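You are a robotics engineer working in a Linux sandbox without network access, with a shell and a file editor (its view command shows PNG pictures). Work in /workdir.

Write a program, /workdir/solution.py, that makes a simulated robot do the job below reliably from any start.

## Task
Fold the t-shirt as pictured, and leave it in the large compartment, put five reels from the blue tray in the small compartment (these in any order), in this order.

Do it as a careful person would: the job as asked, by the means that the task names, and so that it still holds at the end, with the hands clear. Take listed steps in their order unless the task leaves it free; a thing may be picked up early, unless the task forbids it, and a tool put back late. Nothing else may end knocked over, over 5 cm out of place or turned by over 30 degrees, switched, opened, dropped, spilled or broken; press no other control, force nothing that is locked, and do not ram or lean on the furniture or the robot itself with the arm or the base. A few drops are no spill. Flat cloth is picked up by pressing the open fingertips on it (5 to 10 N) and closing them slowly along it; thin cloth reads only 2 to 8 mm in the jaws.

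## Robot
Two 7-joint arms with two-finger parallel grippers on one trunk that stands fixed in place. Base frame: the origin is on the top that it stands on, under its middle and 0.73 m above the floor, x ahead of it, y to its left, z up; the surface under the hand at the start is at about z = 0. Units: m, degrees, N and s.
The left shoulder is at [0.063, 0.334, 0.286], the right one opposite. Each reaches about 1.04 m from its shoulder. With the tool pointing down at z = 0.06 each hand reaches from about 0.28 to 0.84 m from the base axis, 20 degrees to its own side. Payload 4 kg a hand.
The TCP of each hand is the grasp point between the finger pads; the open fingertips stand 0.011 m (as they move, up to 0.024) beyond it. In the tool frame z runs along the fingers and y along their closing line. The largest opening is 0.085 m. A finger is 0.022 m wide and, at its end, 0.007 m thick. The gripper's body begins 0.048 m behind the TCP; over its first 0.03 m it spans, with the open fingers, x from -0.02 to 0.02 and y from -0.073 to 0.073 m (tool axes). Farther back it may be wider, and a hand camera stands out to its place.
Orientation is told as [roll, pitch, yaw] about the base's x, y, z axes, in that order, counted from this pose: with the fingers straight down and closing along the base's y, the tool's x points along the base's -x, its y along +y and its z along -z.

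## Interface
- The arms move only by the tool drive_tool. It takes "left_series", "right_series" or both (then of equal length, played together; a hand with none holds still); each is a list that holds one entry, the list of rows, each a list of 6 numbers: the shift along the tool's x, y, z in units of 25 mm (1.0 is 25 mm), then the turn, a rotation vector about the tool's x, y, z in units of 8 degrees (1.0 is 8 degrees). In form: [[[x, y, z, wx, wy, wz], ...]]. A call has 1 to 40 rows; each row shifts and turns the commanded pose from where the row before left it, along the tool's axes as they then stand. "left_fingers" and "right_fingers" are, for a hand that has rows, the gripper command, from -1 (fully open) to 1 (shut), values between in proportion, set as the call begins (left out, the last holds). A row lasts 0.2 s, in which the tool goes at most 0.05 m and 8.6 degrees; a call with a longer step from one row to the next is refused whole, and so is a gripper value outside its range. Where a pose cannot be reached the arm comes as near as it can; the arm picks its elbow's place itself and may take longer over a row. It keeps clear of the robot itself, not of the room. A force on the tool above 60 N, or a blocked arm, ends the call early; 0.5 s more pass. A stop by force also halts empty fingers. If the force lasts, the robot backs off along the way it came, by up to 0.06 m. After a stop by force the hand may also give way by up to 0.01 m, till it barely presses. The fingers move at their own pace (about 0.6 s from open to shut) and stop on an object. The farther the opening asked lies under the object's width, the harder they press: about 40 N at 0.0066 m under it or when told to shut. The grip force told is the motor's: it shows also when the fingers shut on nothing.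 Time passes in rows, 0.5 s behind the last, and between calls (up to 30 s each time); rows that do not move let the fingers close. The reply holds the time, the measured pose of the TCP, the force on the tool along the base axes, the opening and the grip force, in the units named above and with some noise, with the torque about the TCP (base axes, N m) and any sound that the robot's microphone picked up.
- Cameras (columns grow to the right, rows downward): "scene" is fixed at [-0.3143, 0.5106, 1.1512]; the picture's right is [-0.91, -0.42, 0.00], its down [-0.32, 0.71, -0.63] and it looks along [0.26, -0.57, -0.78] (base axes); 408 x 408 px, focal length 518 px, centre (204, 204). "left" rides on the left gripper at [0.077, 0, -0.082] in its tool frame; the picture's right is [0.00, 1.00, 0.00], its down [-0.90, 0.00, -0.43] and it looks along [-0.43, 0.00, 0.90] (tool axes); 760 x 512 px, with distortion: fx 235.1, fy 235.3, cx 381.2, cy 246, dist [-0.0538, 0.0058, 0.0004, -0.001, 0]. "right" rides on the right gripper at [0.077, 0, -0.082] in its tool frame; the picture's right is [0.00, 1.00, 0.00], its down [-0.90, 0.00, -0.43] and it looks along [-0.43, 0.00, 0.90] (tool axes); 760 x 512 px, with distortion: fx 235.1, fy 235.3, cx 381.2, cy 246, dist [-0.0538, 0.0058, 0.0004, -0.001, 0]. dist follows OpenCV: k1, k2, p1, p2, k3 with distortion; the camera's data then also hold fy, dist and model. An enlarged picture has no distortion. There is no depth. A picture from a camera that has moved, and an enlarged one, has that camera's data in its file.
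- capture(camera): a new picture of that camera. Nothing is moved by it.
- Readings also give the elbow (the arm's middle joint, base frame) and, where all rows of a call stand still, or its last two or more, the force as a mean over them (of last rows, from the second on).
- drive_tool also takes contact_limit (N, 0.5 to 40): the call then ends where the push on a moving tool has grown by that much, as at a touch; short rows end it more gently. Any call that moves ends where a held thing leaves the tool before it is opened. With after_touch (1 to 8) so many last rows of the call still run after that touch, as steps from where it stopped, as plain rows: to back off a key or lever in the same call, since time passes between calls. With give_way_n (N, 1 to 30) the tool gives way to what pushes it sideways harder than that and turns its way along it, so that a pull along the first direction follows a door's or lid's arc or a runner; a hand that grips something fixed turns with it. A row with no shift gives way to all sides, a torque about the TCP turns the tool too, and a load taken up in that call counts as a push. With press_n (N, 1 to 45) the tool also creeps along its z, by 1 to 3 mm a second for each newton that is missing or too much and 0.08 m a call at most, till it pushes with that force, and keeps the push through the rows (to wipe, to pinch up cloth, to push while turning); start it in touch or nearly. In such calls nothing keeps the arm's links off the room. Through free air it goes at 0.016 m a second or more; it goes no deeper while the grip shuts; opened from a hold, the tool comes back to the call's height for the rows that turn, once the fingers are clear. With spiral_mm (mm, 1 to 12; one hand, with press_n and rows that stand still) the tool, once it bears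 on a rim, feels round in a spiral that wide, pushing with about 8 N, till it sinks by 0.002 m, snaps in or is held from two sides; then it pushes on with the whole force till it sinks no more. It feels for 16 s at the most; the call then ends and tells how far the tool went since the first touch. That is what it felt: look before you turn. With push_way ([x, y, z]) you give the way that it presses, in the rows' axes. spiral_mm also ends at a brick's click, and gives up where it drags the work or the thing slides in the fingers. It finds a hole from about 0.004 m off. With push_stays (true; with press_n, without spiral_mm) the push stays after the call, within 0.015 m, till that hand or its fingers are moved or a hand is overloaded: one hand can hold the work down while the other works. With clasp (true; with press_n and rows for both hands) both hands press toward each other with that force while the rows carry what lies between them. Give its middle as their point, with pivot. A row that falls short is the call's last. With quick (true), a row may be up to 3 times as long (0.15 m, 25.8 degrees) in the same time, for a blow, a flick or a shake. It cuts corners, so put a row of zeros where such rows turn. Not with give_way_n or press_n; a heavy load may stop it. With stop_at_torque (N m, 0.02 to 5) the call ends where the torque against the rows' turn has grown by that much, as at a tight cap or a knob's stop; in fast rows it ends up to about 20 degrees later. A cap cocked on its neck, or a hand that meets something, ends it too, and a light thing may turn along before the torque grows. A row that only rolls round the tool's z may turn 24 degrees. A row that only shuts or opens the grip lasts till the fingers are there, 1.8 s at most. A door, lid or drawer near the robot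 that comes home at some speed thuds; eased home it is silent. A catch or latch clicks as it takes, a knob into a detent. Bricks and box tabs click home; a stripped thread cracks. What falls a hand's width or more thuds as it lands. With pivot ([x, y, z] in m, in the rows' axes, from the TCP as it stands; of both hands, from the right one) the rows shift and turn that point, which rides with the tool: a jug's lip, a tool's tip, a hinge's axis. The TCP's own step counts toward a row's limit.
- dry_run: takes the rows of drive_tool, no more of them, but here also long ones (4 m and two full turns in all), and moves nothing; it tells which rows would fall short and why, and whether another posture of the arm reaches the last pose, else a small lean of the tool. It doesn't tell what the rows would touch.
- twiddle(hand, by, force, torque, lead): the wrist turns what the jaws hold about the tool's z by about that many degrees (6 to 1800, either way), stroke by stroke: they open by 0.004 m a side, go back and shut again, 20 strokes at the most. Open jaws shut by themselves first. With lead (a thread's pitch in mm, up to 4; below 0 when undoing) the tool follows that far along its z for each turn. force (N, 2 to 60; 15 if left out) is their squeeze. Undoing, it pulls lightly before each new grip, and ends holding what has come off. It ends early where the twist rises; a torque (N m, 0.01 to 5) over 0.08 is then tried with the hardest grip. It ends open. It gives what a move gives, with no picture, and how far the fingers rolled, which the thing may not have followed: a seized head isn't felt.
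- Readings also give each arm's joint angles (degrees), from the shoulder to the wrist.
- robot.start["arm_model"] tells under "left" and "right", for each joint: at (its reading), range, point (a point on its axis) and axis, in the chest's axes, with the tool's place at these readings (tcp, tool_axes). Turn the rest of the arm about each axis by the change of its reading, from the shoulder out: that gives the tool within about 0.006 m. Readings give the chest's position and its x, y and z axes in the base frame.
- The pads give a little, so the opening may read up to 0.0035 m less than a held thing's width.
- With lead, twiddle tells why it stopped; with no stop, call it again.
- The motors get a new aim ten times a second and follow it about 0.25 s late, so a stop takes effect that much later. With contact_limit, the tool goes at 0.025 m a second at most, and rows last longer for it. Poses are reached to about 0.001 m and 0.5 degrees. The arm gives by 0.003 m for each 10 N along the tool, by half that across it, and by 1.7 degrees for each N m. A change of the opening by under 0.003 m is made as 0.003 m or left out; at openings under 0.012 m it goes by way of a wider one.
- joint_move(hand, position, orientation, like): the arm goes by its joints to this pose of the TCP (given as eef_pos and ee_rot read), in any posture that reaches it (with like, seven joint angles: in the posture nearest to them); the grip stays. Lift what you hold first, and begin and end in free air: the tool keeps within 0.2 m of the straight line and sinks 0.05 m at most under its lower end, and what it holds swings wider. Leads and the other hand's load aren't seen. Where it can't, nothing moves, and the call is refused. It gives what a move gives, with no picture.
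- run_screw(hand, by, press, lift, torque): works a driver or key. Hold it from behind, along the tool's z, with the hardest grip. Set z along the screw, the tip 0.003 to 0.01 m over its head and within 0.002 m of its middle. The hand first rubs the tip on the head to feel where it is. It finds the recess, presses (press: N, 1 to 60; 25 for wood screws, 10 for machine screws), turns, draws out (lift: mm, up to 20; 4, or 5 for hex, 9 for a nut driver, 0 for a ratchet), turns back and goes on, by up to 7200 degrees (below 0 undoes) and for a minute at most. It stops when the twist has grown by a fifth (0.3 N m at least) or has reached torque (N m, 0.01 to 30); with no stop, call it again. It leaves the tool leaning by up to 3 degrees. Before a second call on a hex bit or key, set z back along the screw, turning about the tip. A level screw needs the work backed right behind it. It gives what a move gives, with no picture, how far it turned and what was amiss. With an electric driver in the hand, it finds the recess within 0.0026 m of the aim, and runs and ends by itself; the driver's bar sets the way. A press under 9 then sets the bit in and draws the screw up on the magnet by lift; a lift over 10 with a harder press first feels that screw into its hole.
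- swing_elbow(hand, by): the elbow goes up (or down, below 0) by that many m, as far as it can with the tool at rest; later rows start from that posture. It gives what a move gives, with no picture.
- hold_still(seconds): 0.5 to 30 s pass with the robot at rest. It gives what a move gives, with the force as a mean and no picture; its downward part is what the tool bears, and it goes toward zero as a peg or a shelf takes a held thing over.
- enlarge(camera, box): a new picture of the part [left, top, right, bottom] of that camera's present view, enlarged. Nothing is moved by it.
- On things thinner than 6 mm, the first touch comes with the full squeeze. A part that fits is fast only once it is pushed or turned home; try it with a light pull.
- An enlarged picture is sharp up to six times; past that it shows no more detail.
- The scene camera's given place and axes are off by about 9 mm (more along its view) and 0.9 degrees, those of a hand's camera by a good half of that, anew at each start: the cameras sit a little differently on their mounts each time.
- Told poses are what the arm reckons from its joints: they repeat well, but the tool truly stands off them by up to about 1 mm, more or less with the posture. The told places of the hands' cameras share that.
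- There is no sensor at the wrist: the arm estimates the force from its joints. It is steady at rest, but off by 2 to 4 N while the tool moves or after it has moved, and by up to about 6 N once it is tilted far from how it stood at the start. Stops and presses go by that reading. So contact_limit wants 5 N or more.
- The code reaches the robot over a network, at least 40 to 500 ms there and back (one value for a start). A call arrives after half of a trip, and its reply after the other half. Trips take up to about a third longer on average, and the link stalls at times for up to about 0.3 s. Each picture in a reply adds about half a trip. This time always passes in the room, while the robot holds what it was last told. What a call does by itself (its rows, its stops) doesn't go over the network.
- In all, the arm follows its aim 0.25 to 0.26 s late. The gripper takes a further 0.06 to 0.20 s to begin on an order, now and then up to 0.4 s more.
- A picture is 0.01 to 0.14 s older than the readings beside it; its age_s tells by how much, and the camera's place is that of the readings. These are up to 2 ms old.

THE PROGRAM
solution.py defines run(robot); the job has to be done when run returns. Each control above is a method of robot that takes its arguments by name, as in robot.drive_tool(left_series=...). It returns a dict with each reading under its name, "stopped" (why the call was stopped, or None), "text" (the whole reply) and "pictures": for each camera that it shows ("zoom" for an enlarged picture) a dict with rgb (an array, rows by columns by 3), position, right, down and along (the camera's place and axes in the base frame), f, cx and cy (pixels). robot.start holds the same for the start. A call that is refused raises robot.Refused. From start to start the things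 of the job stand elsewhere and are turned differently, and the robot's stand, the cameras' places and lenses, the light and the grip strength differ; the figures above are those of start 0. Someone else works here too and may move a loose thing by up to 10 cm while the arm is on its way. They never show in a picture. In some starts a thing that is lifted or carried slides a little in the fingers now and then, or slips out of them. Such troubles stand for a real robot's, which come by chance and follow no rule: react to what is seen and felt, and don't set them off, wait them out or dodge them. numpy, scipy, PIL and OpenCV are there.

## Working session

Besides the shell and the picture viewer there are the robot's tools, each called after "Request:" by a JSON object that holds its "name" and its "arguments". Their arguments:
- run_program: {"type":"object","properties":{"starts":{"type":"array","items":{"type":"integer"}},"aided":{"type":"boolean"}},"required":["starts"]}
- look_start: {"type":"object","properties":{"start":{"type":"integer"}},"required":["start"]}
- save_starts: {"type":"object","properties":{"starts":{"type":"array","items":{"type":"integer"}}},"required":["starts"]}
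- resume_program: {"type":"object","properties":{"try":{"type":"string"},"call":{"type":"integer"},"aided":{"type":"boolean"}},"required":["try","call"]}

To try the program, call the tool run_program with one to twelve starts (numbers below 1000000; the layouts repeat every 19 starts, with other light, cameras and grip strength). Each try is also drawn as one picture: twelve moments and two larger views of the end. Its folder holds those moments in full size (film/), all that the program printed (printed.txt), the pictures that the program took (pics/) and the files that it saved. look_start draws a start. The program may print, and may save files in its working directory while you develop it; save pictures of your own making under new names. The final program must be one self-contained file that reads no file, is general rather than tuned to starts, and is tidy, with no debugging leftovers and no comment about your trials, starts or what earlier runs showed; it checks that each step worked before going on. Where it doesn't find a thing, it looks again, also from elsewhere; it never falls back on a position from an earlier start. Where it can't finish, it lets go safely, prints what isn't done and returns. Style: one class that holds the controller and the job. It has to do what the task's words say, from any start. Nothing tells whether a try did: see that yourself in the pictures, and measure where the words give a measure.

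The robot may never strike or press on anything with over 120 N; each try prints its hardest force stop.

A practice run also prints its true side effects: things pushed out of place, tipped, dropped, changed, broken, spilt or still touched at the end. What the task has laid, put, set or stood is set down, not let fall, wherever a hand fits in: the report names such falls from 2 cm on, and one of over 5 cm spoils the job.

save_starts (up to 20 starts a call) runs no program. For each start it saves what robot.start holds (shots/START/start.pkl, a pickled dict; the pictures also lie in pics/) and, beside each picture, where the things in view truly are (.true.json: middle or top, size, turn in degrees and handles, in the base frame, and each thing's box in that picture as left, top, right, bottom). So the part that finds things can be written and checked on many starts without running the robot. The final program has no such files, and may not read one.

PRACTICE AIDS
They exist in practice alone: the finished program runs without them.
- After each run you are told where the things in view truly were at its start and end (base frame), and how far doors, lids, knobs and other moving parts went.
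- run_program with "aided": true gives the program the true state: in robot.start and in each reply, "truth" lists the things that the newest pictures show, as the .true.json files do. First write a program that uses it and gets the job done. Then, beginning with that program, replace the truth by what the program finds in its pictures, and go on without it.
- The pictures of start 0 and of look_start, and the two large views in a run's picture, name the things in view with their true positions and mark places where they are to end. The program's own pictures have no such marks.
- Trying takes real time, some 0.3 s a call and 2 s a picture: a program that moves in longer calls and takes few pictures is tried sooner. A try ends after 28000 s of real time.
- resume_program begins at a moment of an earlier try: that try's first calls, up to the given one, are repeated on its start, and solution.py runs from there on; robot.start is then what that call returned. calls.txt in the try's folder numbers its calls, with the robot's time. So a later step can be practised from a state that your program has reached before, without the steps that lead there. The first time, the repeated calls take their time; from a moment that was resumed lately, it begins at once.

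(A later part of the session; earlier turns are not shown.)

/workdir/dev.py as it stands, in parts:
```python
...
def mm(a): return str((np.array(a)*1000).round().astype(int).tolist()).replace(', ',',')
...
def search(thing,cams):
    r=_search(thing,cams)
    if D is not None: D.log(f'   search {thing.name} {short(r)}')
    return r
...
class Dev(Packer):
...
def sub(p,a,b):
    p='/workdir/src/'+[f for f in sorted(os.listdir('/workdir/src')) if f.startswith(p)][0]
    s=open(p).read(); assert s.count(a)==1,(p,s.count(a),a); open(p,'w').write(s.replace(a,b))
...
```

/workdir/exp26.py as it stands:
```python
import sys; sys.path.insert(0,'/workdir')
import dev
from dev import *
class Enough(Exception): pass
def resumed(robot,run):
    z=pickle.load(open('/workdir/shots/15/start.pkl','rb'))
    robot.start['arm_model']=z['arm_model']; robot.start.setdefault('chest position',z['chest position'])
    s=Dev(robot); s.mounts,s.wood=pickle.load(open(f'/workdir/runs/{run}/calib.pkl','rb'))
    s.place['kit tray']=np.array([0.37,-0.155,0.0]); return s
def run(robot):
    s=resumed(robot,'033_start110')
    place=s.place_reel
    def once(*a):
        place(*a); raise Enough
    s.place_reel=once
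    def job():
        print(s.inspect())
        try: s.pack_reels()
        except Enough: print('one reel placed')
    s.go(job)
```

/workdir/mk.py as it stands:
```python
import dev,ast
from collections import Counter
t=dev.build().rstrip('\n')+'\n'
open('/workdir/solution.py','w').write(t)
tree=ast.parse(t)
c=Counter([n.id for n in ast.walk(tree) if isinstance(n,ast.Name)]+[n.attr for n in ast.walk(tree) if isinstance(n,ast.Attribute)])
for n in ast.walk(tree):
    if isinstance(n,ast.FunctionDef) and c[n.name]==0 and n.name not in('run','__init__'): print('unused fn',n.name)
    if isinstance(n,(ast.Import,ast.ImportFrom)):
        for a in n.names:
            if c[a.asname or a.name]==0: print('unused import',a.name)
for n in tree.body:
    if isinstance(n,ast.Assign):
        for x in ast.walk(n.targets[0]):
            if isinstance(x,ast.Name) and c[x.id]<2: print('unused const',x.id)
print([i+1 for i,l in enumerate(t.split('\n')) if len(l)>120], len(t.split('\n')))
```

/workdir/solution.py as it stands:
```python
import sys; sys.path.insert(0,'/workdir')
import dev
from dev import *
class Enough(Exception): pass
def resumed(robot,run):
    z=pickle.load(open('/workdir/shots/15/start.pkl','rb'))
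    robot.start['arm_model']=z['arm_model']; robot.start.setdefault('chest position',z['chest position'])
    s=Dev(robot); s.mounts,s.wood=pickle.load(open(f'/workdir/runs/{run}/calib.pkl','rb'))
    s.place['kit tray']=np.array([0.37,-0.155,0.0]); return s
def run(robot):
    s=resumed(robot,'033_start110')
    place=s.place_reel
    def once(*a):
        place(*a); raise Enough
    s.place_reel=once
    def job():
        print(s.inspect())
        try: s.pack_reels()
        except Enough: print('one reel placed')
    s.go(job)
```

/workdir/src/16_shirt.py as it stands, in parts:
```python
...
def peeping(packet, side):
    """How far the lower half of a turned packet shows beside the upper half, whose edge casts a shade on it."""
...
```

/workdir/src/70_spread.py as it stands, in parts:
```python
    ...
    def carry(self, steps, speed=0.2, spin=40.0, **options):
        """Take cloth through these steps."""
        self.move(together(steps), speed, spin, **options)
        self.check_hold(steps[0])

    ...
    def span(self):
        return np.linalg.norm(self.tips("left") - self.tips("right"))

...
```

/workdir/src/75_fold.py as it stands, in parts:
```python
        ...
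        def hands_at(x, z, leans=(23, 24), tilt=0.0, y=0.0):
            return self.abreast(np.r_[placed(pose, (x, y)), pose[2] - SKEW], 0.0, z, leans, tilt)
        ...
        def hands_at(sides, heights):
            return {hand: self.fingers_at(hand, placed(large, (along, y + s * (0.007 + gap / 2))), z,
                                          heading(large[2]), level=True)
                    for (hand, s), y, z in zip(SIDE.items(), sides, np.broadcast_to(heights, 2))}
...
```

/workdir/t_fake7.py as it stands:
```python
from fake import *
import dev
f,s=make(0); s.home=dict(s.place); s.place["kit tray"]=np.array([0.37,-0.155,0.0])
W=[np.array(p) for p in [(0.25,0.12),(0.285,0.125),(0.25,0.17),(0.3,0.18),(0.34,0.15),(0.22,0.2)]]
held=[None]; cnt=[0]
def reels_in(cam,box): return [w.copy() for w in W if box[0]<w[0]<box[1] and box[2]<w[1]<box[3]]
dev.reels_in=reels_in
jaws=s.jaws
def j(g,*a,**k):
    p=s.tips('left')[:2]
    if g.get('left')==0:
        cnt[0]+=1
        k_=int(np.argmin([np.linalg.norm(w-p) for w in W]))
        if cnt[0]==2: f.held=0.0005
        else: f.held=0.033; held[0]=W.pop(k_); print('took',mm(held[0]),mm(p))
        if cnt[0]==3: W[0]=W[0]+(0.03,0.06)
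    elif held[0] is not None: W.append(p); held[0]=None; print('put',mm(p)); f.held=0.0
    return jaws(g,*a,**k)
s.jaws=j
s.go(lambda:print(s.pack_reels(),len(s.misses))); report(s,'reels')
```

```bash
cd /workdir && python - <<'E'
s=open('exp26.py').read()
s=s.replace('''    place=s.place_reel
    def once(*a):
        place(*a); raise Enough
    s.place_reel=once
''','''    place=Dev.place_reel
    def once(*a):
        place(*a); raise Enough
    Dev.place_reel=once
''')
open('exp26.py','w').write(s); open('solution.py','w').write(s)
E
```

```text
(no output)
```

Request:
{"name": "resume_program", "arguments": {"try": "033_start110", "call": 177}}

```text
start 110: the program ran to its end; ended at 426 s after 27 calls; force stops 0; side effects: kit tray was pushed out of place; picture: runs/037_start110/film.png
truly, at the start (base frame, m): large compartment top [0.186, -0.601, 0.004], turned -89.0 degrees; pink t-shirt middle [0.186, -0.169, 0.032], its own corners (two of the hem, then the upper outer ends) [[0.265, -0.164, 0.001], [0.193, -0.174, 0.001], [0.137, -0.071, 0.001], [0.241, -0.246, 0.001]], the middle of its top edge [0.102, -0.147, 0.005], 20% lying open; reel middle [0.12, 0.141, 0.015], turned 151.0 degrees; small compartment top [0.01, -0.603, 0.004], turned -89.0 degrees; reel middle [0.259, 0.144, 0.015], turned -109.0 degrees; reel middle [0.223, 0.209, 0.015], turned -134.0 degrees; reel middle [0.154, 0.208, 0.015], turned 176.0 degrees; reel middle [0.19, 0.143, 0.015], turned -159.0 degrees; folding leaflet middle [0.509, -0.278, 0.133], turned -85.0 degrees
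truly, at the end (base frame, m): large compartment top [0.409, -0.154, 0.004], turned -90.0 degrees; pink t-shirt middle [0.42, -0.153, 0.018], its own corners (two of the hem, then the upper outer ends) [[0.324, -0.187, 0.009], [0.323, -0.115, 0.006], [0.416, -0.198, 0.014], [0.401, -0.104, 0.023]], the middle of its top edge [0.306, -0.153, 0.006], 24% lying open; reel middle [0.233, -0.071, 0.015], turned 147.0 degrees; small compartment top [0.233, -0.155, 0.004], turned -90.0 degrees; reel middle [0.259, 0.144, 0.015], turned -109.0 degrees; reel middle [0.223, 0.209, 0.015], turned -134.0 degrees; reel middle [0.12, 0.141, 0.015], turned 151.0 degrees; reel middle [0.19, 0.143, 0.015], turned -159.0 degrees; kit tray middle [0.37, -0.155, 0.011], turned -90.0 degrees; blue tray middle [0.189, 0.176, 0.005], turned -89.0 degrees
The folded shirt measures 176 x 223 mm.
['its hem shows beside the upper half']
one reel placed
```

```bash
cd /workdir && python - <<'E'
from dev import sub
sub('75','''        print(f"The folded shirt measures {1000 * packet.span[1]:.0f} x {1000 * packet.span[0]:.0f} mm.")
        flaws = self.flaws(packet, 0.002)
        if max(peeping(packet, side) for side in SIDE.values()) > 0.014:
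            flaws.append("its hem shows beside the upper half")
''','''        hem = max(peeping(packet, side) for side in SIDE.values())
        print(f"The folded shirt measures {1000 * packet.span[1]:.0f} x {1000 * packet.span[0]:.0f} mm; "
              f"{1000 * packet.outside[1]:.0f} mm stick out at its sides, and {1000 * hem:.0f} mm of the hem show.")
        flaws = self.flaws(packet, 0.002)
        if hem > 0.014 and self.state["time"] < CHOOSY:
            flaws.append("its hem shows beside the upper half")
''')
sub('00','PATIENCE = 1300 ','PATIENCE = 1400 ')
E
python mk.py; python t_fake2.py 2>&1 | grep -A2 -i "measures\|Error" | cut -c1-200; python -m pyflakes solution.py 2>&1 | head; python -c "
import runpy; m=runpy.run_path('solution.py'); print(m['run'], m['PATIENCE'])"; grep -n "open(\|pickle\|truth\|import " solution.py; cp solution.py old/solution_038.py; rm -rf old/src_038; cp -r src old/src_038; grep -n "def inspect" -A22 solution.py
```

```text
[1304] 1642
ValueError: cannot convert float NaN to integer

sleeves
--
  >> pinch @2 7s {left:([nan,nan,0.011],<( |   File "built", line 642, in way_round | ValueError: cannot convert float NaN to integer
hem (0.26, -0.145, -3) 33s
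hem (0.46, -0.3, 48) 34s
--
The folded shirt measures 180 x 215 mm; -1 mm stick out at its sides, and 0 mm of the hem show.
['its print is not on top']
fold hem
python3.13: No module named pyflakes
<function run at 0x7f4ff5897420> 1400
2:from contextlib import suppress
3:from itertools import combinations
4:from types import SimpleNamespace
6:import cv2
7:import numpy as np
8:from scipy import ndimage
9:from scipy.optimize import least_squares
10:from scipy.spatial import cKDTree
11:from scipy.spatial.transform import Rotation
1404:    def inspect(self):
1405-        """Look at the shirt in the large compartment, and square it up if it flares. Returns what is amiss."""
1406-        packet = self.measure_packet(self.large()[2], 0.02)
1407-        if self.confirm(KIT_TRAY, "left") or self.spot(KIT_TRAY, [self.picture("left")]):
1408-            if packet.outside[1] > 0.005 and self.in_large(packet):
1409-                self.square_up(packet)
1410-                packet = self.measure_packet(self.large()[2], 0.02)
1411-        hem = max(peeping(packet, side) for side in SIDE.values())
1412-        print(f"The folded shirt measures {1000 * packet.span[1]:.0f} x {1000 * packet.span[0]:.0f} mm; "
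1413-              f"{1000 * packet.outside[1]:.0f} mm stick out at its sides, and {1000 * hem:.0f} mm of the hem show.")
1414-        flaws = self.flaws(packet, 0.002)
1415-        if hem > 0.014 and self.state["time"] < CHOOSY:
1416-            flaws.append("its hem shows beside the upper half")
1417-        if print_share(packet.shirt, packet.pose, 0.05, 0.2) < 0.6:
1418-            flaws.append("its print is not on top")
1419-        if not self.in_large(packet):
1420-            flaws.append("it lies over the compartment's wall")
1421-        return flaws
1422-
1423-    def clear_middle(self):
1424-        """Make room to spread the shirt again: take it out of the kit tray, and put that back."""
1425-        if self.place["kit tray"][1] < -0.5:
1426-            return
```

```bash
cd /workdir && cat src/50_motion.py src/55_posture.py src/60_look.py src/65_rigid.py
```

```text
class Packer:
    """The controller and the job."""

    def __init__(self, robot):
        self.robot = robot
        self.state = robot.start
        self.models = robot.start["arm_model"]
        self.chest = np.array(robot.start["chest position"])
        self.shut = dict.fromkeys(HANDS, False)
        self.mounts, self.wood = {}, {}
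        self.place, self.home = {}, {}      # where the leaflet and the kit tray are, and belong
        self.reels, self.misses = [], []    # where the reels were first seen, and the grips that failed on them

    # ------------------------------------------------------------ arm model

    def pose(self, hand):
        return np.array(self.state[hand + "_eef_pos"]), rpy(*self.state[hand + "_ee_rot"])

    def gap(self, hand):
        return self.state[hand + "_finger_gap"]

    def tips(self, hand):
        position, rot = self.pose(hand)
        return position + TIPS * rot[:, 2]

    def holds(self, hand):
        return self.shut[hand] and self.gap(hand) > 0.001

    def base(self, hand):
        return np.array(self.models[hand]["point"][0][:2]) + self.chest[:2]

    def forward(self, hand, joints):
        """TCP, tool axes, and the points and axes of the joints."""
        model = self.models[hand]
        rot, shift = np.eye(3), self.chest.copy()
        points, axes = [], []
        for point, axis, zero, angle in zip(model["point"], model["axis"], model["at"], joints):
            points.append(rot @ point + shift)
            axes.append(rot @ axis)
            rot = rot @ turn(axis, angle - zero)
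            shift = points[-1] - rot @ point
        return (rot @ model["tcp"] + shift, rot @ np.transpose(model["tool_axes"]),
                np.array(points), np.array(axes))

    def awkwardness(self, hand, poses):
        """By how many degrees the arm would overstep its easy ranges, following these poses with the least motion."""
        joints = np.array(self.state[hand + "_joint angles"], float)
        low, high = np.transpose(self.models[hand]["range"]) + np.outer([1, -1], [15, 10, 80, 6, 15, 2, 15])
        worst = 0.0
        for position, rot in poses:
            for _ in range(2):
                tcp, axes, points, hinges = self.forward(hand, joints)
                error = np.r_[position - tcp, 0.3 * rotvec(rot @ axes.T)]
                jac = np.vstack([np.cross(hinges, tcp - points).T, 0.3 * hinges.T])
                step = jac.T @ np.linalg.solve(jac @ jac.T + 2e-4 * np.eye(6), error)
                joints = joints + np.clip(np.degrees(step), -25, 25)
            worst = max(worst, np.max(low - joints), np.max(joints - high))
        return worst + np.sum(np.maximum(low - joints, 0) + np.maximum(joints - high, 0))

    # ------------------------------------------------------------ motion

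    @staticmethod
    def between(start, end, turns=0):
        """A function 0..1 -> pose from start to end, with the length and the angle of that way."""
        (p0, r0), (p1, r1) = start, end
        axis = np.cross(r0[:, 2], r1[:, 2])
        lean = np.degrees(np.arctan2(np.linalg.norm(axis), r0[:, 2] @ r1[:, 2]))
        axis = unit(axis)
        rest = (turn(axis, lean) @ r0).T @ r1
        spin = np.degrees(np.arctan2(rest[1, 0], rest[0, 0])) + 360 * turns

        def pose(t):
            return p0 + t * (p1 - p0), turn(axis, t * lean) @ r0 @ turn(UP, t * spin)
        return pose, np.linalg.norm(p1 - p0), np.hypot(lean, spin)

    def way_round(self, hand, start, end):
        """The waypoint for the pose end, with the hand rolling the way that suits its wrist."""
        ways = {turns: self.between(start, end, turns) for turns in (0, 1, -1)}
        costs = {}
        for turns in sorted(ways, key=lambda k: ways[k][2])[:2]:
            pose, length, angle = ways[turns]
            steps = np.linspace(0, 1, int(max(length / 0.05, angle / 12)) + 2)
            costs[turns] = self.awkwardness(hand, map(pose, steps)) + 0.03 * angle
            if costs[turns] < 5.4:
                break
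        return (*end, min(costs, key=costs.get))

    def call(self, name, **arguments):
        try:
            self.state = {**self.state, **getattr(self.robot, name)(**arguments)}
        except self.robot.Refused as refusal:
            raise Failed(f"{name} was refused: {refusal}")
        return self.state

    def drive(self, paths, speed=0.2, spin=40.0, gaps=None, rest=0, **options):
        """Take the hands through their waypoints together. Returns why it stopped early, or None.

        A waypoint is a position, or (position, tool axes), or (position, tool axes, whole turns on the way).
        """
        legs = {}
        for hand, waypoints in paths.items():
            last, legs[hand] = self.pose(hand), []
            for waypoint in waypoints:
                if not isinstance(waypoint, tuple):
                    waypoint = (waypoint, last[1])
                end = (np.asarray(waypoint[0], float), waypoint[1])
                legs[hand].append(self.between(last, end, *waypoint[2:]))
                last = end
        times = {hand: np.array([max(length / speed, angle / spin, 1e-3) for _, length, angle in leg])
                 for hand, leg in legs.items()}
        if len({len(t) for t in times.values()}) == 1:
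            times = dict.fromkeys(times, np.max(list(times.values()), axis=0))
        count = int(np.ceil(max(t.sum() for t in times.values()) / 0.2))
        rows = {}
        for hand, leg in legs.items():
            ends = np.r_[0, np.cumsum(times[hand])]
            marks = np.interp(np.linspace(0, ends[-1], count + 1), ends, np.arange(len(ends)))
            poses = [leg[i][0](m - i) for m in marks for i in [min(int(m), len(leg) - 1)]]
            if min(wall_room(*pose) for pose in poses) < min(wall_room(*poses[0]), 0.0) - 0.004:
                raise Failed(f"the {hand} hand would touch the wall")
            rows[hand] = [np.r_[r0.T @ (p1 - p0) / 0.025, np.degrees(rotvec(r0.T @ r1)) / 8].tolist()
                          for (p0, r0), (p1, r1) in zip(poses, poses[1:])] + [[0.0] * 6] * rest
        if speed > 0.24 or spin > 42:
            options["quick"] = True
        for hand, gap in (gaps or {}).items():
            options[hand + "_fingers"] = self.finger_command(hand, gap)
        for first in range(0, count + rest, 40):
            series = {hand + "_series": [r[first:first + 40]] for hand, r in rows.items()}
            if self.call("drive_tool", **series, **options)["stopped"]:
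                return self.state["stopped"]
        return None

    def move(self, paths, *pace, **options):
        """The same, for a way on which nothing should stop the hands."""
        stopped = self.drive(paths, *pace, **options)
        if stopped:
            raise Failed(stopped)
        for hand, waypoints in paths.items():
            goal = waypoints[-1][0] if isinstance(waypoints[-1], tuple) else waypoints[-1]
            if np.linalg.norm(self.pose(hand)[0] - goal) > 0.02:
                raise Failed("an arm fell short of its goal")

    def feel_to(self, hand, goal):
        """Go gently to a pose, unless the hand is stopped twice by a touch. Returns how far off it ends."""
        for _ in range(2):
            if not self.drive({hand: [goal]}, contact_limit=10):
                break
        return np.linalg.norm(self.pose(hand)[0] - goal[0])

    def finger_command(self, hand, gap):
        self.shut[hand] = gap == 0
        return float(np.clip(1 - 2 * gap / OPEN, -1, 1))

    def jaws(self, gaps, rows=1, **options):
        """Set the openings with the arms at rest."""
        for hand, gap in gaps.items():
            options[hand + "_series"] = [[[0.0] * 6] * rows]
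            options[hand + "_fingers"] = self.finger_command(hand, gap)
        self.call("drive_tool", **options)

    def strain(self, hand, tcp, along):
        """How far (m) the wrist lies outside its easy room, for fingers pointing these ways."""
        wrist = tcp - WRIST * along
        flat = wrist[..., :2] - self.base(hand)
        radius = np.linalg.norm(flat, axis=-1)
        rise = wrist[..., 2] - self.chest[2]
        span = np.hypot(radius, rise)
        bend = np.arccos(np.clip((span ** 2 + FOREARM ** 2 - UPPER_ARM ** 2) / (2 * span * FOREARM), -1, 1))
        slope = np.arctan2(rise, radius) - bend
        outward = np.sum(along[..., :2] * flat, axis=-1) / radius
        kink = np.degrees(np.arccos(np.clip(outward * np.cos(slope) + along[..., 2] * np.sin(slope), -1, 1)))
        excess = [0.22 - radius, 0.258 - span, span - 0.705, (kink - 108) / 200,
                  wrist[..., 0] - (WALL - 0.06), 0.14 - np.hypot(wrist[..., 0], wrist[..., 1])]
        return sum(np.maximum(e, 0) for e in excess)

    def easy(self, hand, tcp, closing, camera=None, lean=(0.0, 0.0), level=False):
        """A pose with the fingers as near to pointing down as the arm allows with ease.

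        closing is the level closing line, camera the side on which the camera should ride,
        lean the wanted level part of the fingers' way. With level, both tips stay equally high.
        """
        tcp, closing = np.asarray(tcp, float), unit(closing[:2])
        steps = np.arange(-0.9, 0.901, 0.03)
        across, lengthwise = np.meshgrid(steps, [0.0] if level else steps)
        flat = (across[..., None] * left_of(closing) + lengthwise[..., None] * closing).reshape(-1, 2)
        flat = flat[np.linalg.norm(flat, axis=1) < 0.95]
        along = np.c_[flat, -np.sqrt(1 - np.sum(flat ** 2, axis=1))]
        cost = np.sum((flat - lean) ** 2, axis=1) + 30 * self.strain(hand, tcp, along)
        rot = tool(along[np.argmin(cost)], at(closing, 0))
        if camera is None:
            camera = tcp[:2] - self.base(hand)
        rot = flip_if(rot, rot[:2, 0] @ np.asarray(camera)[:2] < 0)
        return tcp, rot

    def fingers_at(self, hand, xy, z, camera, lean=(0.0, 0.0), level=False):
        """An easy pose with the closed fingertips at this place and the camera on this side."""
        camera = np.asarray(camera, float)
        return with_tips_at(xy, z, self.easy(hand, at(xy, z + TIPS), left_of(camera), camera, lean, level)[1])

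    def travel(self, goals, gaps=None, height=0.2):
        """Take empty hands to these poses, crossing the bench no lower than height."""
        paths = {}
        for hand, (position, rot) in goals.items():
            lifted = raised(self.pose(hand), max(height - self.pose(hand)[0][2], 0.0))
            over = at(position, max(position[2], height)), rot
            paths[hand] = [lifted, self.way_round(hand, lifted, over), position]
        self.move(paths, 0.36, 75.0, gaps=gaps)

    def rest_pose(self, hand):
        return np.array([0.45, 0.28 if hand == "left" else -0.55, 0.3]), rpy(yaw=180)

    def set_upright(self, hand, position, rot, inward=0.0):
        """Go by the joints to a pose in free air, arriving with the elbow over the arm, or so many degrees inward."""
        swing = bearing(position[:2] - WRIST * rot[:2, 2] - self.base(hand))
        roll = (swing - bearing(rot[:, 0]) + 180) % 360 - 180
        like = [inward - SIDE[hand] * swing, 20.0, inward, 85.0, 0.0, 75.0, SIDE[hand] * roll]
        angles = Rotation.from_matrix(rot @ DOWN).as_euler("xyz", degrees=True)
        self.call("joint_move", hand=hand, position=position.tolist(), orientation=angles.tolist(),
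                  like=[float(np.clip(a, -174, 174)) for a in like])

    def lift_off(self, hand):
        """Lift an empty hand off the bench, easing its wrist on the way."""
        position, rot = self.pose(hand)
        if position[2] < 0.12:
            roll = SIDE[hand] * self.state[hand + "_joint angles"][6]
            rot = turn(UP, roll - np.clip(roll, -130, 130)) @ rot
            self.drive({hand: [self.easy(hand, [min(position[0], 0.54), position[1], 0.16], rot[:, 1], rot[:, 0])]})

    def rest(self, *hands):
        """Take empty hands to their own sides, high over the bench."""
        self.take_stand({hand: self.rest_pose(hand) for hand in hands or HANDS}, 0.15)

    def take_stand(self, goals, height):
        """Take empty hands to poses in free air, and bring up an elbow that has swung aside."""
        away = {hand: goal for hand, goal in goals.items() if np.linalg.norm(self.pose(hand)[0] - goal[0]) > 0.01}
        if away:
            try:
                self.travel(away, height=height)
            except Failed:
                for hand in away:
                    self.lift_off(hand)
        for hand, goal in goals.items():
            joints = self.state[hand + "_joint angles"]
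            if np.linalg.norm(self.pose(hand)[0] - goal[0]) > 0.02:
                self.set_upright(hand, *goal)
            elif max(abs(joints[2]), abs(joints[4])) > 35:
                with suppress(Failed):
                    self.set_upright(hand, *goal)

    # ------------------------------------------------------------ looking

    def raw_picture(self, hand, box=None):
        reply = self.call("enlarge", camera=hand, box=box) if box else self.call("capture", camera=hand)
        return self.prepared(reply["pictures"]["zoom" if box else hand])

    @staticmethod
    def prepared(picture):
        cam = dict(picture, **{key: np.array(picture[key], float) for key in ("position", "right", "down", "along")})
        cam["free"] = free_of_gripper(cam)
        return cam

    def corrected(self, hand, cam):
        return dict(remounted(cam, self.mounts[hand]), wood=self.wood[hand],
                    tint=chroma(cam["rgb"], 0.7) - self.wood[hand])

    def picture(self, hand, box=None):
        return self.corrected(hand, self.raw_picture(hand, box))

    def survey(self):
        """Look around with both hands: learn how the cameras sit, and find the rigid things."""
        self.take_stand({hand: (np.array([0.33, -0.175 + s * 0.345, 0.33]), DOWN) for hand, s in SIDE.items()}, 0.35)
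        pictures = [(hand, self.raw_picture(hand)) for hand in HANDS]
        for x, out, z, side, lean in ((0.30, 0.02, 0.27, 125, (0.35, -0.25)), (0.36, -0.02, 0.36, 70, (-0.2, -0.3)),
                                      (0.28, 0.04, 0.25, 15, (0.1, 0.1)), (0.33, 0.0, 0.33, -40, (0.2, -0.35)),
                                      (0.30, 0.0, 0.33, 0, (0.3, 0.0))):
            paths = {}
            for hand, s in SIDE.items():
                camera = heading(-s * side)
                goal = self.easy(hand, [x, -0.2 + s * (0.3 + out), z], left_of(camera), camera, (lean[0], s * lean[1]))
                paths[hand] = [self.way_round(hand, self.pose(hand), goal)]
            self.drive(paths, 0.3, 70, dict.fromkeys(HANDS, OPEN))
            pictures += [(hand, self.raw_picture(hand)) for hand in HANDS]
        self.mounts = mount_offsets(pictures)
        for hand in HANDS:
            self.wood[hand] = np.median([wood_colour(cam) for h, cam in pictures if h == hand], axis=0)
        cams = [self.corrected(hand, cam) for hand, cam in pictures]
        self.reels = reels_in(cams[2], (0.0, 0.5, -0.05, 0.38))
        for thing, y in ((LEAFLET, -0.25), (KIT_TRAY, -0.55)):
            if not self.spot(thing, cams[-2:]):
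                self.look_for(thing, y)

    def spot(self, thing, cams):
        """Search these pictures for a rigid thing, and note its place."""
        pose, score = search(thing, cams)
        pose = refine(thing, cams, pose) if score > 0.6 else None
        if pose is not None:
            self.place[thing.name] = pose
        return pose is not None

    def look_for(self, thing, y):
        """Find a rigid thing that was last about at this y, looking from one place after another."""
        self.rest()
        for shift, z in ((0.0, 0.33), (0.15, 0.38), (-0.15, 0.38), (0.3, 0.35), (-0.3, 0.35)):
            there = float(np.clip(y + shift, -0.75, 0.15))
            hand = "left" if there > -0.2 else "right"
            self.travel({hand: self.easy(hand, [0.3, there, z], (0, 1), (1, 0), (0.3, 0))}, {hand: OPEN}, 0.33)
            found = self.spot(thing, [self.picture(hand)])
            self.rest(hand)
            if found:
                return
        raise Failed(f"the {thing.name} was not found")

    def confirm(self, thing, hand):
        """Whether the hand's camera, where it is, sees the thing about at its noted place."""
        pose = refine(thing, [self.picture(hand)], self.place[thing.name])
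        if pose is not None:
            self.place[thing.name] = pose
        return pose is not None

    def overview(self, hand="left", y=MIDDLE):
        """A picture of the middle of the bench from straight above."""
        self.travel({hand: (np.array([0.375, y, 0.39]), rpy(0, 5, 0))}, {hand: OPEN})
        return self.picture(hand, [140, 0, 620, 300])

    def see_shirt(self, z=0.003):
        """Clear the view and look at the shirt, whose edges are about at height z."""
        self.rest()
        for hand, y in (("left", MIDDLE), ("left", 0.05), ("right", -0.55)):
            shirt = shirt_in(self.overview(hand, y), z)
            if shirt:
                return shirt
            self.rest(hand)
        raise Failed("the shirt was not found")

    # ------------------------------------------------------------ sliding the leaflet and the kit tray

    def approach(self, thing, hand, standing, gap, height):
        """Take the hand to where standing(pose) says, and make sure that the thing is still there."""
        sightings = 0
        for _ in range(5):
            before = self.place[thing.name]
            self.travel({hand: standing(before)}, {hand: gap}, height)
            sure = self.confirm(thing, hand) or sightings == 2
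            if not sure:
                self.look_for(thing, before[1])
            stayed = np.linalg.norm(self.place[thing.name][:2] - before[:2]) < 0.03
            if sure and stayed:
                return self.place[thing.name]
            sightings = sightings + 1 if stayed else 0
        raise Failed(f"the {thing.name} is not where it was seen")

    @staticmethod
    def leaflet_grip(pose):
        """The grip on the leaflet's left edge, turned so little that the wrist keeps off the wall and the arm."""
        edge = placed(pose, on_panel(PANEL_HALF - 0.005, 0.095))
        frame = (0, 0, np.clip(pose[2], -2.0, 4.0))
        slope, right = placed(frame, on_panel(0, 1)), placed(frame, (0, -1, 0))
        rot = tool(right - 0.36 * slope, np.cross(right, slope))
        return edge, flip_if(rot, rot[2, 0] < 0)

    def slide_leaflet(self, hand, goal):
        """Slide the leaflet to a pose by its left edge. Returns where it stood."""
        def standing(pose):
            position, rot = self.leaflet_grip(pose)
            return position - 0.12 * rot[:, 2] + [-0.04, 0.0, 0.02], rot
        goal = np.r_[goal[:2], np.clip(goal[2], -2.0, 4.0)]
        origin = None
        for _ in range(4):
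            pose = self.approach(LEAFLET, hand, standing, 0.05, 0.3)
            origin = pose if origin is None else origin
            if np.linalg.norm(pose[:2] - goal[:2]) < 0.015 and abs(pose[2] - goal[2]) < 15:
                break
            position, rot = self.leaflet_grip(pose)
            self.move({hand: [(position - 0.05 * rot[:, 2], rot)]})
            self.drive({hand: [position]}, 0.05)
            self.jaws({hand: 0})
            if self.holds(hand):
                near, far = sorted((pose, goal), key=lambda p: -p[1])
                square = np.array([far[0], near[1] - 0.03, 0.0])
                way = [square, goal] if near[1] - far[1] > 0.05 else [goal]
                self.drive({hand: [self.leaflet_grip(p) for p in way]}, 0.12, 15)
                position, rot = self.pose(hand)
                angle = bearing(np.cross(UP, rot[:, 1]) * np.sign(np.cross(UP, rot[:, 1])[1])) - 90
                self.place["leaflet"] = np.r_[(position - self.leaflet_grip(np.r_[0, 0, angle])[0])[:2], angle]
            self.jaws({hand: 0.05})
            self.move({hand: [position - 0.06 * rot[:, 2], standing(self.place["leaflet"])]})
            if self.confirm(LEAFLET, hand) and np.linalg.norm(self.place["leaflet"][:2] - goal[:2]) < 0.015:
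                break
        else:
            raise Failed("the leaflet did not follow the hand")
        position, rot = self.pose(hand)
        self.drive({hand: [self.easy(hand, position + 0.09 * UP, rot[:, 1], rot[:, 0], 0.7 * rot[:2, 2])]}, 0.2, 60)
        self.rest(hand)
        return origin

    def park_leaflet(self):
        """Slide the leaflet along the wall to the right, out of the way."""
        self.rest()
        self.home["leaflet"] = self.place["leaflet"]
        if self.place["leaflet"][1] > HAND_OVER[1]:
            self.home["leaflet"] = self.slide_leaflet("left", HAND_OVER)
        self.slide_leaflet("right", PARKED)

    def return_leaflet(self):
        self.rest()
        home = self.home["leaflet"]
        if self.place["leaflet"][1] < HAND_OVER[1] - 0.02:
            self.slide_leaflet("right", HAND_OVER if home[1] > HAND_OVER[1] else home)
        if home[1] > HAND_OVER[1]:
            self.slide_leaflet("left", home)

    def tray_grip(self, pose):
        """The right hand's grip on the kit tray's right wall."""
        ahead = heading(pose[2])
        return self.fingers_at("right", placed(pose, (LARGE, 0.002 - TRAY[1])), 0.01, ahead, level=True)

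    def slide_tray(self, goal):
        """Slide the kit tray to a pose, passing in front of the right arm's foot."""
        def standing(pose):
            return raised(self.tray_grip(pose), 0.16)
        for attempt in range(4):
            pose = self.approach(KIT_TRAY, "right", standing, 0.06, 0.2)
            self.home.setdefault("kit tray", pose)
            if np.linalg.norm(pose[:2] - goal[:2]) < 0.008 and abs(pose[2] - goal[2]) < 3:
                return
            grip = self.tray_grip(pose)
            self.move({"right": [raised(grip, 0.025)]}, gaps={"right": 0.018})
            if self.feel_to("right", grip) < 0.005:
                self.jaws({"right": 0})
            if self.holds("right"):
                way = [goal]
                if (pose[1] < -0.5) != (goal[1] < -0.5):
                    way.insert(0, np.array([0.305, -0.53, 0.0]))
                if not self.drive({"right": [self.tray_grip(p) for p in way]}, 0.1, 15):
                    self.place["kit tray"] = goal
            self.jaws({"right": 0.018})
            self.move({"right": [raised(self.pose("right"), 0.05)]})
        raise Failed("the kit tray did not follow the hand")
```

```bash
cd /workdir && sed -n 1,157p src/70_spread.py; sed -n 1,157p src/16_shirt.py
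```

```text
    # ------------------------------------------------------------ taking hold of cloth

    def touch_down(self, goals):
        """Lower the fingertips to these poses, or only till they bear on thick cloth."""
        for _ in goals:
            if not self.drive({hand: [goal] for hand, goal in goals.items()}, 0.05, contact_limit=20):
                return
            for hand in goals:
                push = self.state[hand + "_wrist_force"][2]
                if push > 15:
                    goals[hand] = raised(self.pose(hand), 0.0002 * (push - 10))
        self.drive({hand: [goal] for hand, goal in goals.items()}, 0.02)

    def pinch(self, grips, gap=0.032, height=0.1):
        """Press the open fingertips on the cloth and close them; the grips have the tips on the bench."""
        self.travel({hand: raised(grip, 0.03) for hand, grip in grips.items()}, dict.fromkeys(grips, gap), height)
        for clearance in (-0.0005, -0.0015, -0.0025):
            self.touch_down({hand: raised(grip, clearance + np.abs(grip[1][2, :2]) @ (0.008, 0.4 * gap))
                             for hand, grip in grips.items()})
            self.jaws(dict.fromkeys(grips, 0))
            grips = {hand: grip for hand, grip in grips.items() if not self.holds(hand)}
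            if not grips:
                return
            self.move({hand: [raised(grip, 0.03)] for hand, grip in grips.items()}, 0.1)
            self.jaws(dict.fromkeys(grips, gap))
        self.check_hold(grips)

    def check_hold(self, hands):
        for hand in hands:
            if not self.holds(hand):
                raise Failed(f"the {hand} hand has no hold of the cloth")

    def carry(self, steps, speed=0.2, spin=40.0, **options):
        """Take cloth through these steps."""
        self.move(together(steps), speed, spin, **options)
        self.check_hold(steps[0])

    def release(self, hands, stroke=(0.0, 0.0), gaps=(0.04, 0.04)):
        """Let cloth go, stroking its edge down along the way; the jaws open to the first gap, then to the second."""
        self.jaws(dict.fromkeys(hands, gaps[0]))
        self.move({hand: [self.pose(hand)[0] + at(stroke, 0.004), self.pose(hand)[0] + at(1.1 * np.array(stroke), 0.07)]
                   for hand in hands}, 0.12, gaps=dict.fromkeys(hands, gaps[1]))

    def facing(self, x, z, half, lean=0.0):
        """Both hands over the middle of the bench, so far to either side, with their cameras inward."""
        return {hand: self.fingers_at(hand, (x, MIDDLE + s * half), z, (0, -s), (lean, 0.0))
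                for hand, s in SIDE.items()}

    def straight_up(self, z):
        return {hand: self.fingers_at(hand, self.tips(hand)[:2], z, self.pose(hand)[1][:2, 0]) for hand in HANDS}

    def span(self):
        return np.linalg.norm(self.tips("left") - self.tips("right"))

    # ------------------------------------------------------------ spreading the shirt

    def draw_out(self, hand):
        """Let the shirt hang from one hand, and lay it out along the wall as a rope whose end trails."""
        s = SIDE[hand]
        start = -0.22 if hand == "left" else 0.04

        def step(x, along, z):
            return {hand: self.fingers_at(hand, (x, start + s * along), z, (0, -s))}
        x, y, z = self.tips(hand)
        lifted = self.way_round(hand, self.pose(hand), step(x, max(s * (y - start), 0.0), max(z, 0.3))[hand])
        self.carry([{hand: lifted}, step(0.47, 0.0, 0.54)], 0.28, 50, rest=2)
        self.carry([step(0.49, 0.2, 0.42), step(0.5, 0.39, 0.23), step(0.5, 0.56, 0.07)], 0.28, 50)

    def lay_down(self, hands):
        """Lower held cloth to the bench and let it go."""
        high = {hand: [raised(self.pose(hand), 0.025 - self.tips(hand)[2])]
                for hand in hands if self.tips(hand)[2] > 0.04}
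        if high:
            self.drive(high)
        self.release(hands)

    def first_hold(self, shirt, target=None, hand="left"):
        """Take the shirt as near to the target as there is room, or else at its largest flap. Returns the hand."""
        depth = ndimage.distance_transform_edt(shirt.mask) * shirt.view.res
        inner = depth > 0.013
        points = shirt.view.xy[inner]
        worth = flaps(depth, shirt.view.res)[inner] if target is None else -np.linalg.norm(points - target, axis=1)
        worth -= np.abs((np.abs(own(self.place["kit tray"], points)) - TRAY[:2]).max(1)) < 0.035
        for post, room in [(reel, 0.07) for reel in self.reels] + [((0, 0), 0.13), (self.base("right"), 0.13)]:
            worth -= np.linalg.norm(points - post, axis=1) < room
        worth -= points[:, 0] > 0.565
        x, y = points[np.argmax(worth)]
        hand = "right" if y < -0.34 else "left" if y > 0.08 else hand
        if hand == "right":
            self.rest()
        self.pinch({hand: self.fingers_at(hand, (min(x, 0.565), y), 0.0, (0, -SIDE[hand]), level=True)}, 0.04, 0.18)
        return hand

    def tip_grip(self, hand, shirt, tip):
        x, y = bite(shirt, tip)
        return self.fingers_at(hand, (min(x, 0.568), y), 0.0, (0, -SIDE[hand]), level=True)

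    def shake_out(self, hand):
        """Hang the shirt from one lowest point after another, till the hands hold two far corners."""
        for turns in range(5):
            other = HANDS[1 - HANDS.index(hand)]
            self.draw_out(hand)
            rope = shirt_in(self.overview(other))
            if rope is None:
                raise Failed("the shirt is out of sight")
            distances = np.linalg.norm(rope.border - self.tips(hand)[:2], axis=1)
            length = distances.max() + 0.6 * self.tips(hand)[2]
            if length < 0.445 - 0.02 * max(turns - 1, 0):
                self.lay_down([hand])
                self.rest(hand)
            self.pinch({other: self.tip_grip(other, rope, rope.border[np.argmax(distances)])}, 0.036)
            if self.holds(hand):
                return self.lay_between(length - 0.02)
            hand = other
        raise Failed("the shirt does not unfold")

    def lay_between(self, span):
        """Lift the shirt between hands so far apart, and lay what hangs from them toward the robot."""
        half = min(span, 0.46) / 2
        way = [self.facing(x, z, half) for x, z in ((0.38, 0.41), (0.235, 0.385), (0.48, 0.08), (0.56, 0.016))]
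        self.carry([self.straight_up(0.2)] + way, 0.23)
        self.release(HANDS)

    def lay_by_sleeves(self, shirt, tips):
        """Take the tips of both sleeves, and lay the shirt with its hem free."""
        self.rest()
        self.pinch({hand: self.tip_grip(hand, shirt, tip) for hand, tip in zip(HANDS, tips)}, 0.036)
        self.lay_between(self.span() + 0.01)

    def lay_by_hem(self, shirt, pose):
        """Hang the shirt from its hem's corners, and lay it with the collar toward the wall."""
        grips = {}
        for hand, s in SIDE.items():
            along, inward = heading(pose[2]), heading(pose[2] - s * 90)
            corner = tip_near(shirt, placed(pose, (0.0, s * HEM_HALF)), -along - inward, 0.035)
            grips[hand] = self.fingers_at(hand, corner + 0.01 * along + 0.015 * inward, 0.0, inward, level=True)
        self.rest()
        self.pinch(grips)
        half = min(self.span(), 0.292) / 2
        self.carry([self.straight_up(0.13)] + [self.facing(x, z, half, lean) for x, z, lean in (
            (0.41, 0.465, 0.0), (0.595, 0.44, 0.45), (0.595, 0.4, 0.45), (0.525, 0.33, 0.3), (0.37, 0.18, 0.0))], 0.22)
        self.carry([self.facing(x, z, half) for x, z in ((0.26, 0.08), (0.188, 0.018))])
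        self.release(HANDS)

    @staticmethod
    def where_to_hold(shirt, face_up):
        """Where to take the shirt for a shake-out, and with which hand.

        It keeps its face as long as the left hand takes its left side.
        """
        if shirt.area < 0.05:
            return None, "left"
        if shirt.border[:, 0].min() < 0.21:
            return outermost(shirt, 150), "right" if face_up else "left"
        tip = free_tip(shirt)
        return tip, max(HANDS, key=lambda hand: np.linalg.norm(outermost(shirt, 60 * SIDE[hand]) - tip))


# ---------------------------------------------------------------- seeing the shirt
# The shirt's own frame begins in the middle of its hem; x runs to the collar, y to the left.

HEM_HALF, LENGTH = 0.16, 0.435
SLEEVE_TIP = (0.32, 0.247)
LEFT_HALF = [(0.0, HEM_HALF), (0.257, HEM_HALF), (0.25, 0.213), SLEEVE_TIP, (0.39, 0.137), (0.422, 0.064),
             (LENGTH, 0.052), (0.42, 0.02)]
RIGHT_HALF = [(x, -y) for x, y in LEFT_HALF[::-1]]
WHOLE = LEFT_HALF + RIGHT_HALF + LEFT_HALF[:1]
PRINT_AREA = 0.003                  # of the pale print on its front
PACKET = (0.22, 0.18)               # its length and width when folded
SKEW = 3.5                          # by so many degrees the side folds shear it; the hem fold evens that out
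NARROW = 0.172                      # the width to fold it to; it spreads when it is turned over


def shirt_in(cam, z=0.003):
    """The shirt in a picture: its region, its border with the outward normals, and its print."""
    view = top_view(cam, (0.0, WALL, -0.75, 0.42), z)
    red, blue = np.moveaxis(view.tint, -1, 0)
    pink = view.seen & (red > 0.06) & (red < 0.75) & (blue + 0.4 * red > 0.36) & (blue > 0.6 * red + 0.05)
    pink = largest(opened(pink, 3))
    if pink.sum() < 2000:
        return None
    light, weight = (cv2.blur(pink * image, (81, 81)) for image in (view.light, np.float32(1)))
    pale = (red < -0.04) & (red > -0.28) & (blue > 0.1) & (view.light * weight > 1.15 * light + 0.1)
    mask = ndimage.binary_fill_holes(largest(closed(pink | pale & closed(pink, 30), 2)))
    cells = max(cv2.findContours(mask.astype(np.uint8), cv2.RETR_EXTERNAL, cv2.CHAIN_APPROX_NONE)[0], key=len)[:, 0]
    border = view.xy[cells[:, 1], cells[:, 0]]
    step = np.roll(border, -6, axis=0) - np.roll(border, 6, axis=0)
    normals = np.c_[step[:, 1], -step[:, 0]] / np.maximum(np.linalg.norm(step, axis=1, keepdims=True), 1e-9)
    clear = sample(view, view.seen, border + 0.004 * normals) > 0.5
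    return SimpleNamespace(view=view, mask=mask, border=border[clear][::2], normals=normals[clear][::2],
                           middle=view.xy[mask].mean(0), area=mask.sum() * view.res ** 2, pale=opened(pale, 2))


def chain(corners):
    """Points every 5 mm along a clockwise chain of corners, with their outward normals."""
    points, normals = [], []
    for a, b in zip(np.array(corners[:-1]), np.array(corners[1:])):
        count = max(int(np.linalg.norm(b - a) / 0.005), 1)
        points += [a + (b - a) * (k + 0.5) / count for k in range(count)]
        normals += [left_of(unit(b - a))] * count
    return np.array(points), np.array(normals)


def settle(shirt, corners, pose):
    """Draw a part of the shirt's pattern onto its border. Returns the pose and the share that fits."""
    points, normals = chain(corners)
    tree = cKDTree(np.c_[shirt.border, 0.015 * shirt.normals])
    for reach in (0.025, 0.018, 0.014, 0.011, 0.01):
        here, outward = placed(pose, points), placed((0, 0, pose[2]), normals)
        distance, index = tree.query(np.c_[here, 0.015 * outward])
        near = distance < reach
        if near.sum() < 10:
            return pose, 0.0
        lever = here - pose[:2]
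        rows = np.c_[outward, np.radians(lever[:, 0] * outward[:, 1] - lever[:, 1] * outward[:, 0])][near]
        gaps = np.sum((shirt.border[index] - here) * outward, 1)[near]
        pose = pose + np.linalg.solve(rows.T @ rows + np.diag([0.1, 0.1, 1e-7]), rows.T @ gaps)
    return pose, near.mean()


def corners_of(shirt):
    """The sharp corners of the shirt's border, and the share of cloth around each."""
    around = disc(0.035 / shirt.view.res)
    shares = sample(shirt.view, cv2.filter2D(shirt.mask.astype(np.float32), -1, around / around.sum()), shirt.border)
    found = []
    for k in np.argsort(shares)[:max(np.sum(shares < 0.4), 1)]:
        if all(np.linalg.norm(shirt.border[k] - shirt.border[j]) > 0.05 for j in found):
            found.append(k)
    return shirt.border[found], shares[found]


def edge_between(shirt, a, b):
    """The way from the line between two corners into the cloth, and how far that way the border lies along it."""
    inward = left_of(unit(b - a))
    inward *= np.sign(inward @ (shirt.middle - a))
    steps = np.arange(-0.03, 0.1, 0.001)
    points = a + np.linspace(0.1, 0.9, 40)[:, None, None] * (b - a) + steps[:, None] * inward
    return inward, steps[np.argmax(sample(shirt.view, shirt.mask, points) > 0.5, axis=1)]


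def free_hem(shirt):
    """The shirt's pose, if a straight edge as long as its hem faces the robot."""
    edges = []
    for a, b in combinations(corners_of(shirt)[0], 2):
        inward, depths = edge_between(shirt, a, b)
        odd = abs(np.linalg.norm(b - a) - 2 * HEM_HALF + 0.01)
        if odd < 0.026 and -0.023 < depths.min() and depths.max() < 0.014 and abs(bearing(inward)) < 72:
            edges.append((odd + np.ptp(depths) + 0.0002 * abs(bearing(inward)), np.r_[(a + b) / 2, bearing(inward)]))
    return min(edges, key=lambda edge: edge[0])[1] if edges and shirt.area > 0.05 else None


def outermost(shirt, degrees):
    return shirt.border[np.argmax(shirt.border @ heading(degrees))]


def free_tip(shirt):
    """A sharp corner on the shirt's near side."""
    corners, shares = corners_of(shirt)
    return corners[np.argmin(shares + 0.7 * corners[:, 0] + (corners[:, 0] > 0.5))]


def free_sleeves(shirt):
    """The tips of both sleeves, left and right, if the shirt lies as it falls from a sleeve and a hem corner."""
    tip = free_tip(shirt)
    hem, sleeve = sorted([outermost(shirt, 60), outermost(shirt, -60)], key=lambda corner: np.linalg.norm(corner - tip))
    if (np.linalg.norm(sleeve - tip) > 0.405 and 0.24 < np.linalg.norm(hem - tip) < 0.365
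            and edge_between(shirt, tip, hem)[1].max() > 0.027):
        return sorted([tip, sleeve], key=lambda corner: -corner[1])
    return None


def tip_near(shirt, guess, way, radius):
    """The point of the border within this radius that lies farthest this way."""
    near = shirt.border[np.linalg.norm(shirt.border - guess, axis=1) < radius]
    if not len(near):
        raise Failed("a corner of the shirt is not where it should be")
    return near[np.argmax(near @ way)]


def bite(shirt, tip, depth=0.017):
    """The point this deep in the cloth from one of its tips."""
    cloth = shirt.view.xy[shirt.mask]
    return tip + depth * unit(cloth[np.linalg.norm(cloth - tip, axis=1) < 0.04].mean(0) - tip)


def flaps(depth, res):
    """How much cloth stands out from the bulk of a heap around each place, given the depth inside its border."""
    radius = min(0.06, 0.8 * depth.max())
    out = np.maximum(ndimage.distance_transform_edt(depth < radius) * res - radius, 0) * (depth > 0)
    return ndimage.gaussian_filter(out, 0.02 / res)


def print_share(shirt, pose, start, end):
    """How much of the print shows on the shirt's middle line, from start to end."""
    x, y = own(pose, shirt.view.xy[shirt.pale]).T
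    return np.sum((x > start) & (x < end) & (np.abs(y) < 0.06)) * shirt.view.res ** 2 / PRINT_AREA


def extent(shirt, pose, starts, way):
    """How far the cloth goes this way from points on it; all in the frame of that pose."""
    steps = np.arange(0, 0.5, 0.001)
    points = placed(pose, np.array(starts, float)[:, None] + steps[:, None] * np.array(way))
    return steps[np.argmin(sample(shirt.view, shirt.mask, points) > 0.5, axis=1)]


def lies_flat(shirt, pose):
    """Whether the shirt lies spread out at this pose, with room to fold it. Its cuffs may be tucked under."""
    pattern = np.array(WHOLE, np.float32)
    beyond = max(-cv2.pointPolygonTest(pattern, point, True) for point in own(pose, shirt.border).tolist())
    sleeves = min(extent(shirt, pose, [(0.31, 0.0)], (0, s))[0] for s in (1, -1))
    return (beyond < 0.02 and sleeves > 0.17
            and 0.14 < pose[0] < 0.185 and abs(pose[1] - MIDDLE) < 0.03 and abs(pose[2]) < 7)
```

```bash
cd /workdir && python - <<'E'
import re,glob
from dev import sub
sub('65','for attempt in range(4):','for _ in range(4):')
for f in glob.glob('src/*.py'):
    s=open(f).read(); t=re.sub(r'\n{4,}','\n\n\n',s)
    if t!=s: open(f,'w').write(t); print('blank lines',f)
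E
python mk.py; python - <<'E'
import re,ast
s=open('/workdir/solution.py').read(); ast.parse(s)
print(len(re.findall(r'\n{4,}',s)), [m.start() for m in re.finditer(r'\n\n\n    ',s)], max(map(len,s.split('\n'))), repr(s[-80:]))
print([l for l in s.split('\n') if re.search(r'\b(start \d|run \d|trial|debug|TODO)',l)])
E
python t_fake7.py | tail -5 | cut -c1-100; python mk.py; cp solution.py old/solution_038.py; rm -rf old/src_038; cp -r src old/src_038; head -3 solution.py
```

```text
blank lines src/16_shirt.py
[1303] 1641
0 [] 121 '("taking the hands away", self.rest)\n\n\ndef run(robot):\n    Packer(robot).work()\n'
[]
5 1
reels
  90s
  >> find_reel @67 76s  | #68 77s/2 l [230,100,220] [0,17,0] F[0,0,0] g85.0 q[-12,36,-81,110,20, |  
  >> pick_reel @69 77s shirt (-0.085) | #70 79s/2 l [280,180,116] [0,0,90] F[0,0,0] g56.0 q[-1,19,-4
[1303] 1641
"""Spread and fold a t-shirt, lay it in the kit tray, then move five reels into the tray."""
from contextlib import suppress
from itertools import combinations
```

```bash
cd /workdir && sed -n 1303p solution.py && python - <<'E'
from dev import sub
sub('75','''        self.carry([hands_at(end - 0.115, 0.168, (18, 12), 5, -0.007), hands_at(end - 0.052, 0.113, (14, 2), 12, -0.012),
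                    hands_at(end, 0.02, (11, -7), 18, -0.014)], 0.18)''','''        self.carry([hands_at(end - 0.115, 0.168, (18, 12), 5, -0.007),
                    hands_at(end - 0.052, 0.113, (14, 2), 12, -0.012),
                    hands_at(end, 0.02, (11, -7), 18, -0.014)], 0.18)''')
E
python mk.py; python -c "
import runpy; m=runpy.run_path('solution.py'); print(m['run'], m['PATIENCE'], m['CHOOSY'])"; cp solution.py old/solution_038.py; rm -rf old/src_038; cp -r src old/src_038
```

```text
        self.carry([hands_at(end - 0.115, 0.168, (18, 12), 5, -0.007), hands_at(end - 0.052, 0.113, (14, 2), 12, -0.012),
[] 1642
<function run at 0x7f945cb13420> 1400 760
```

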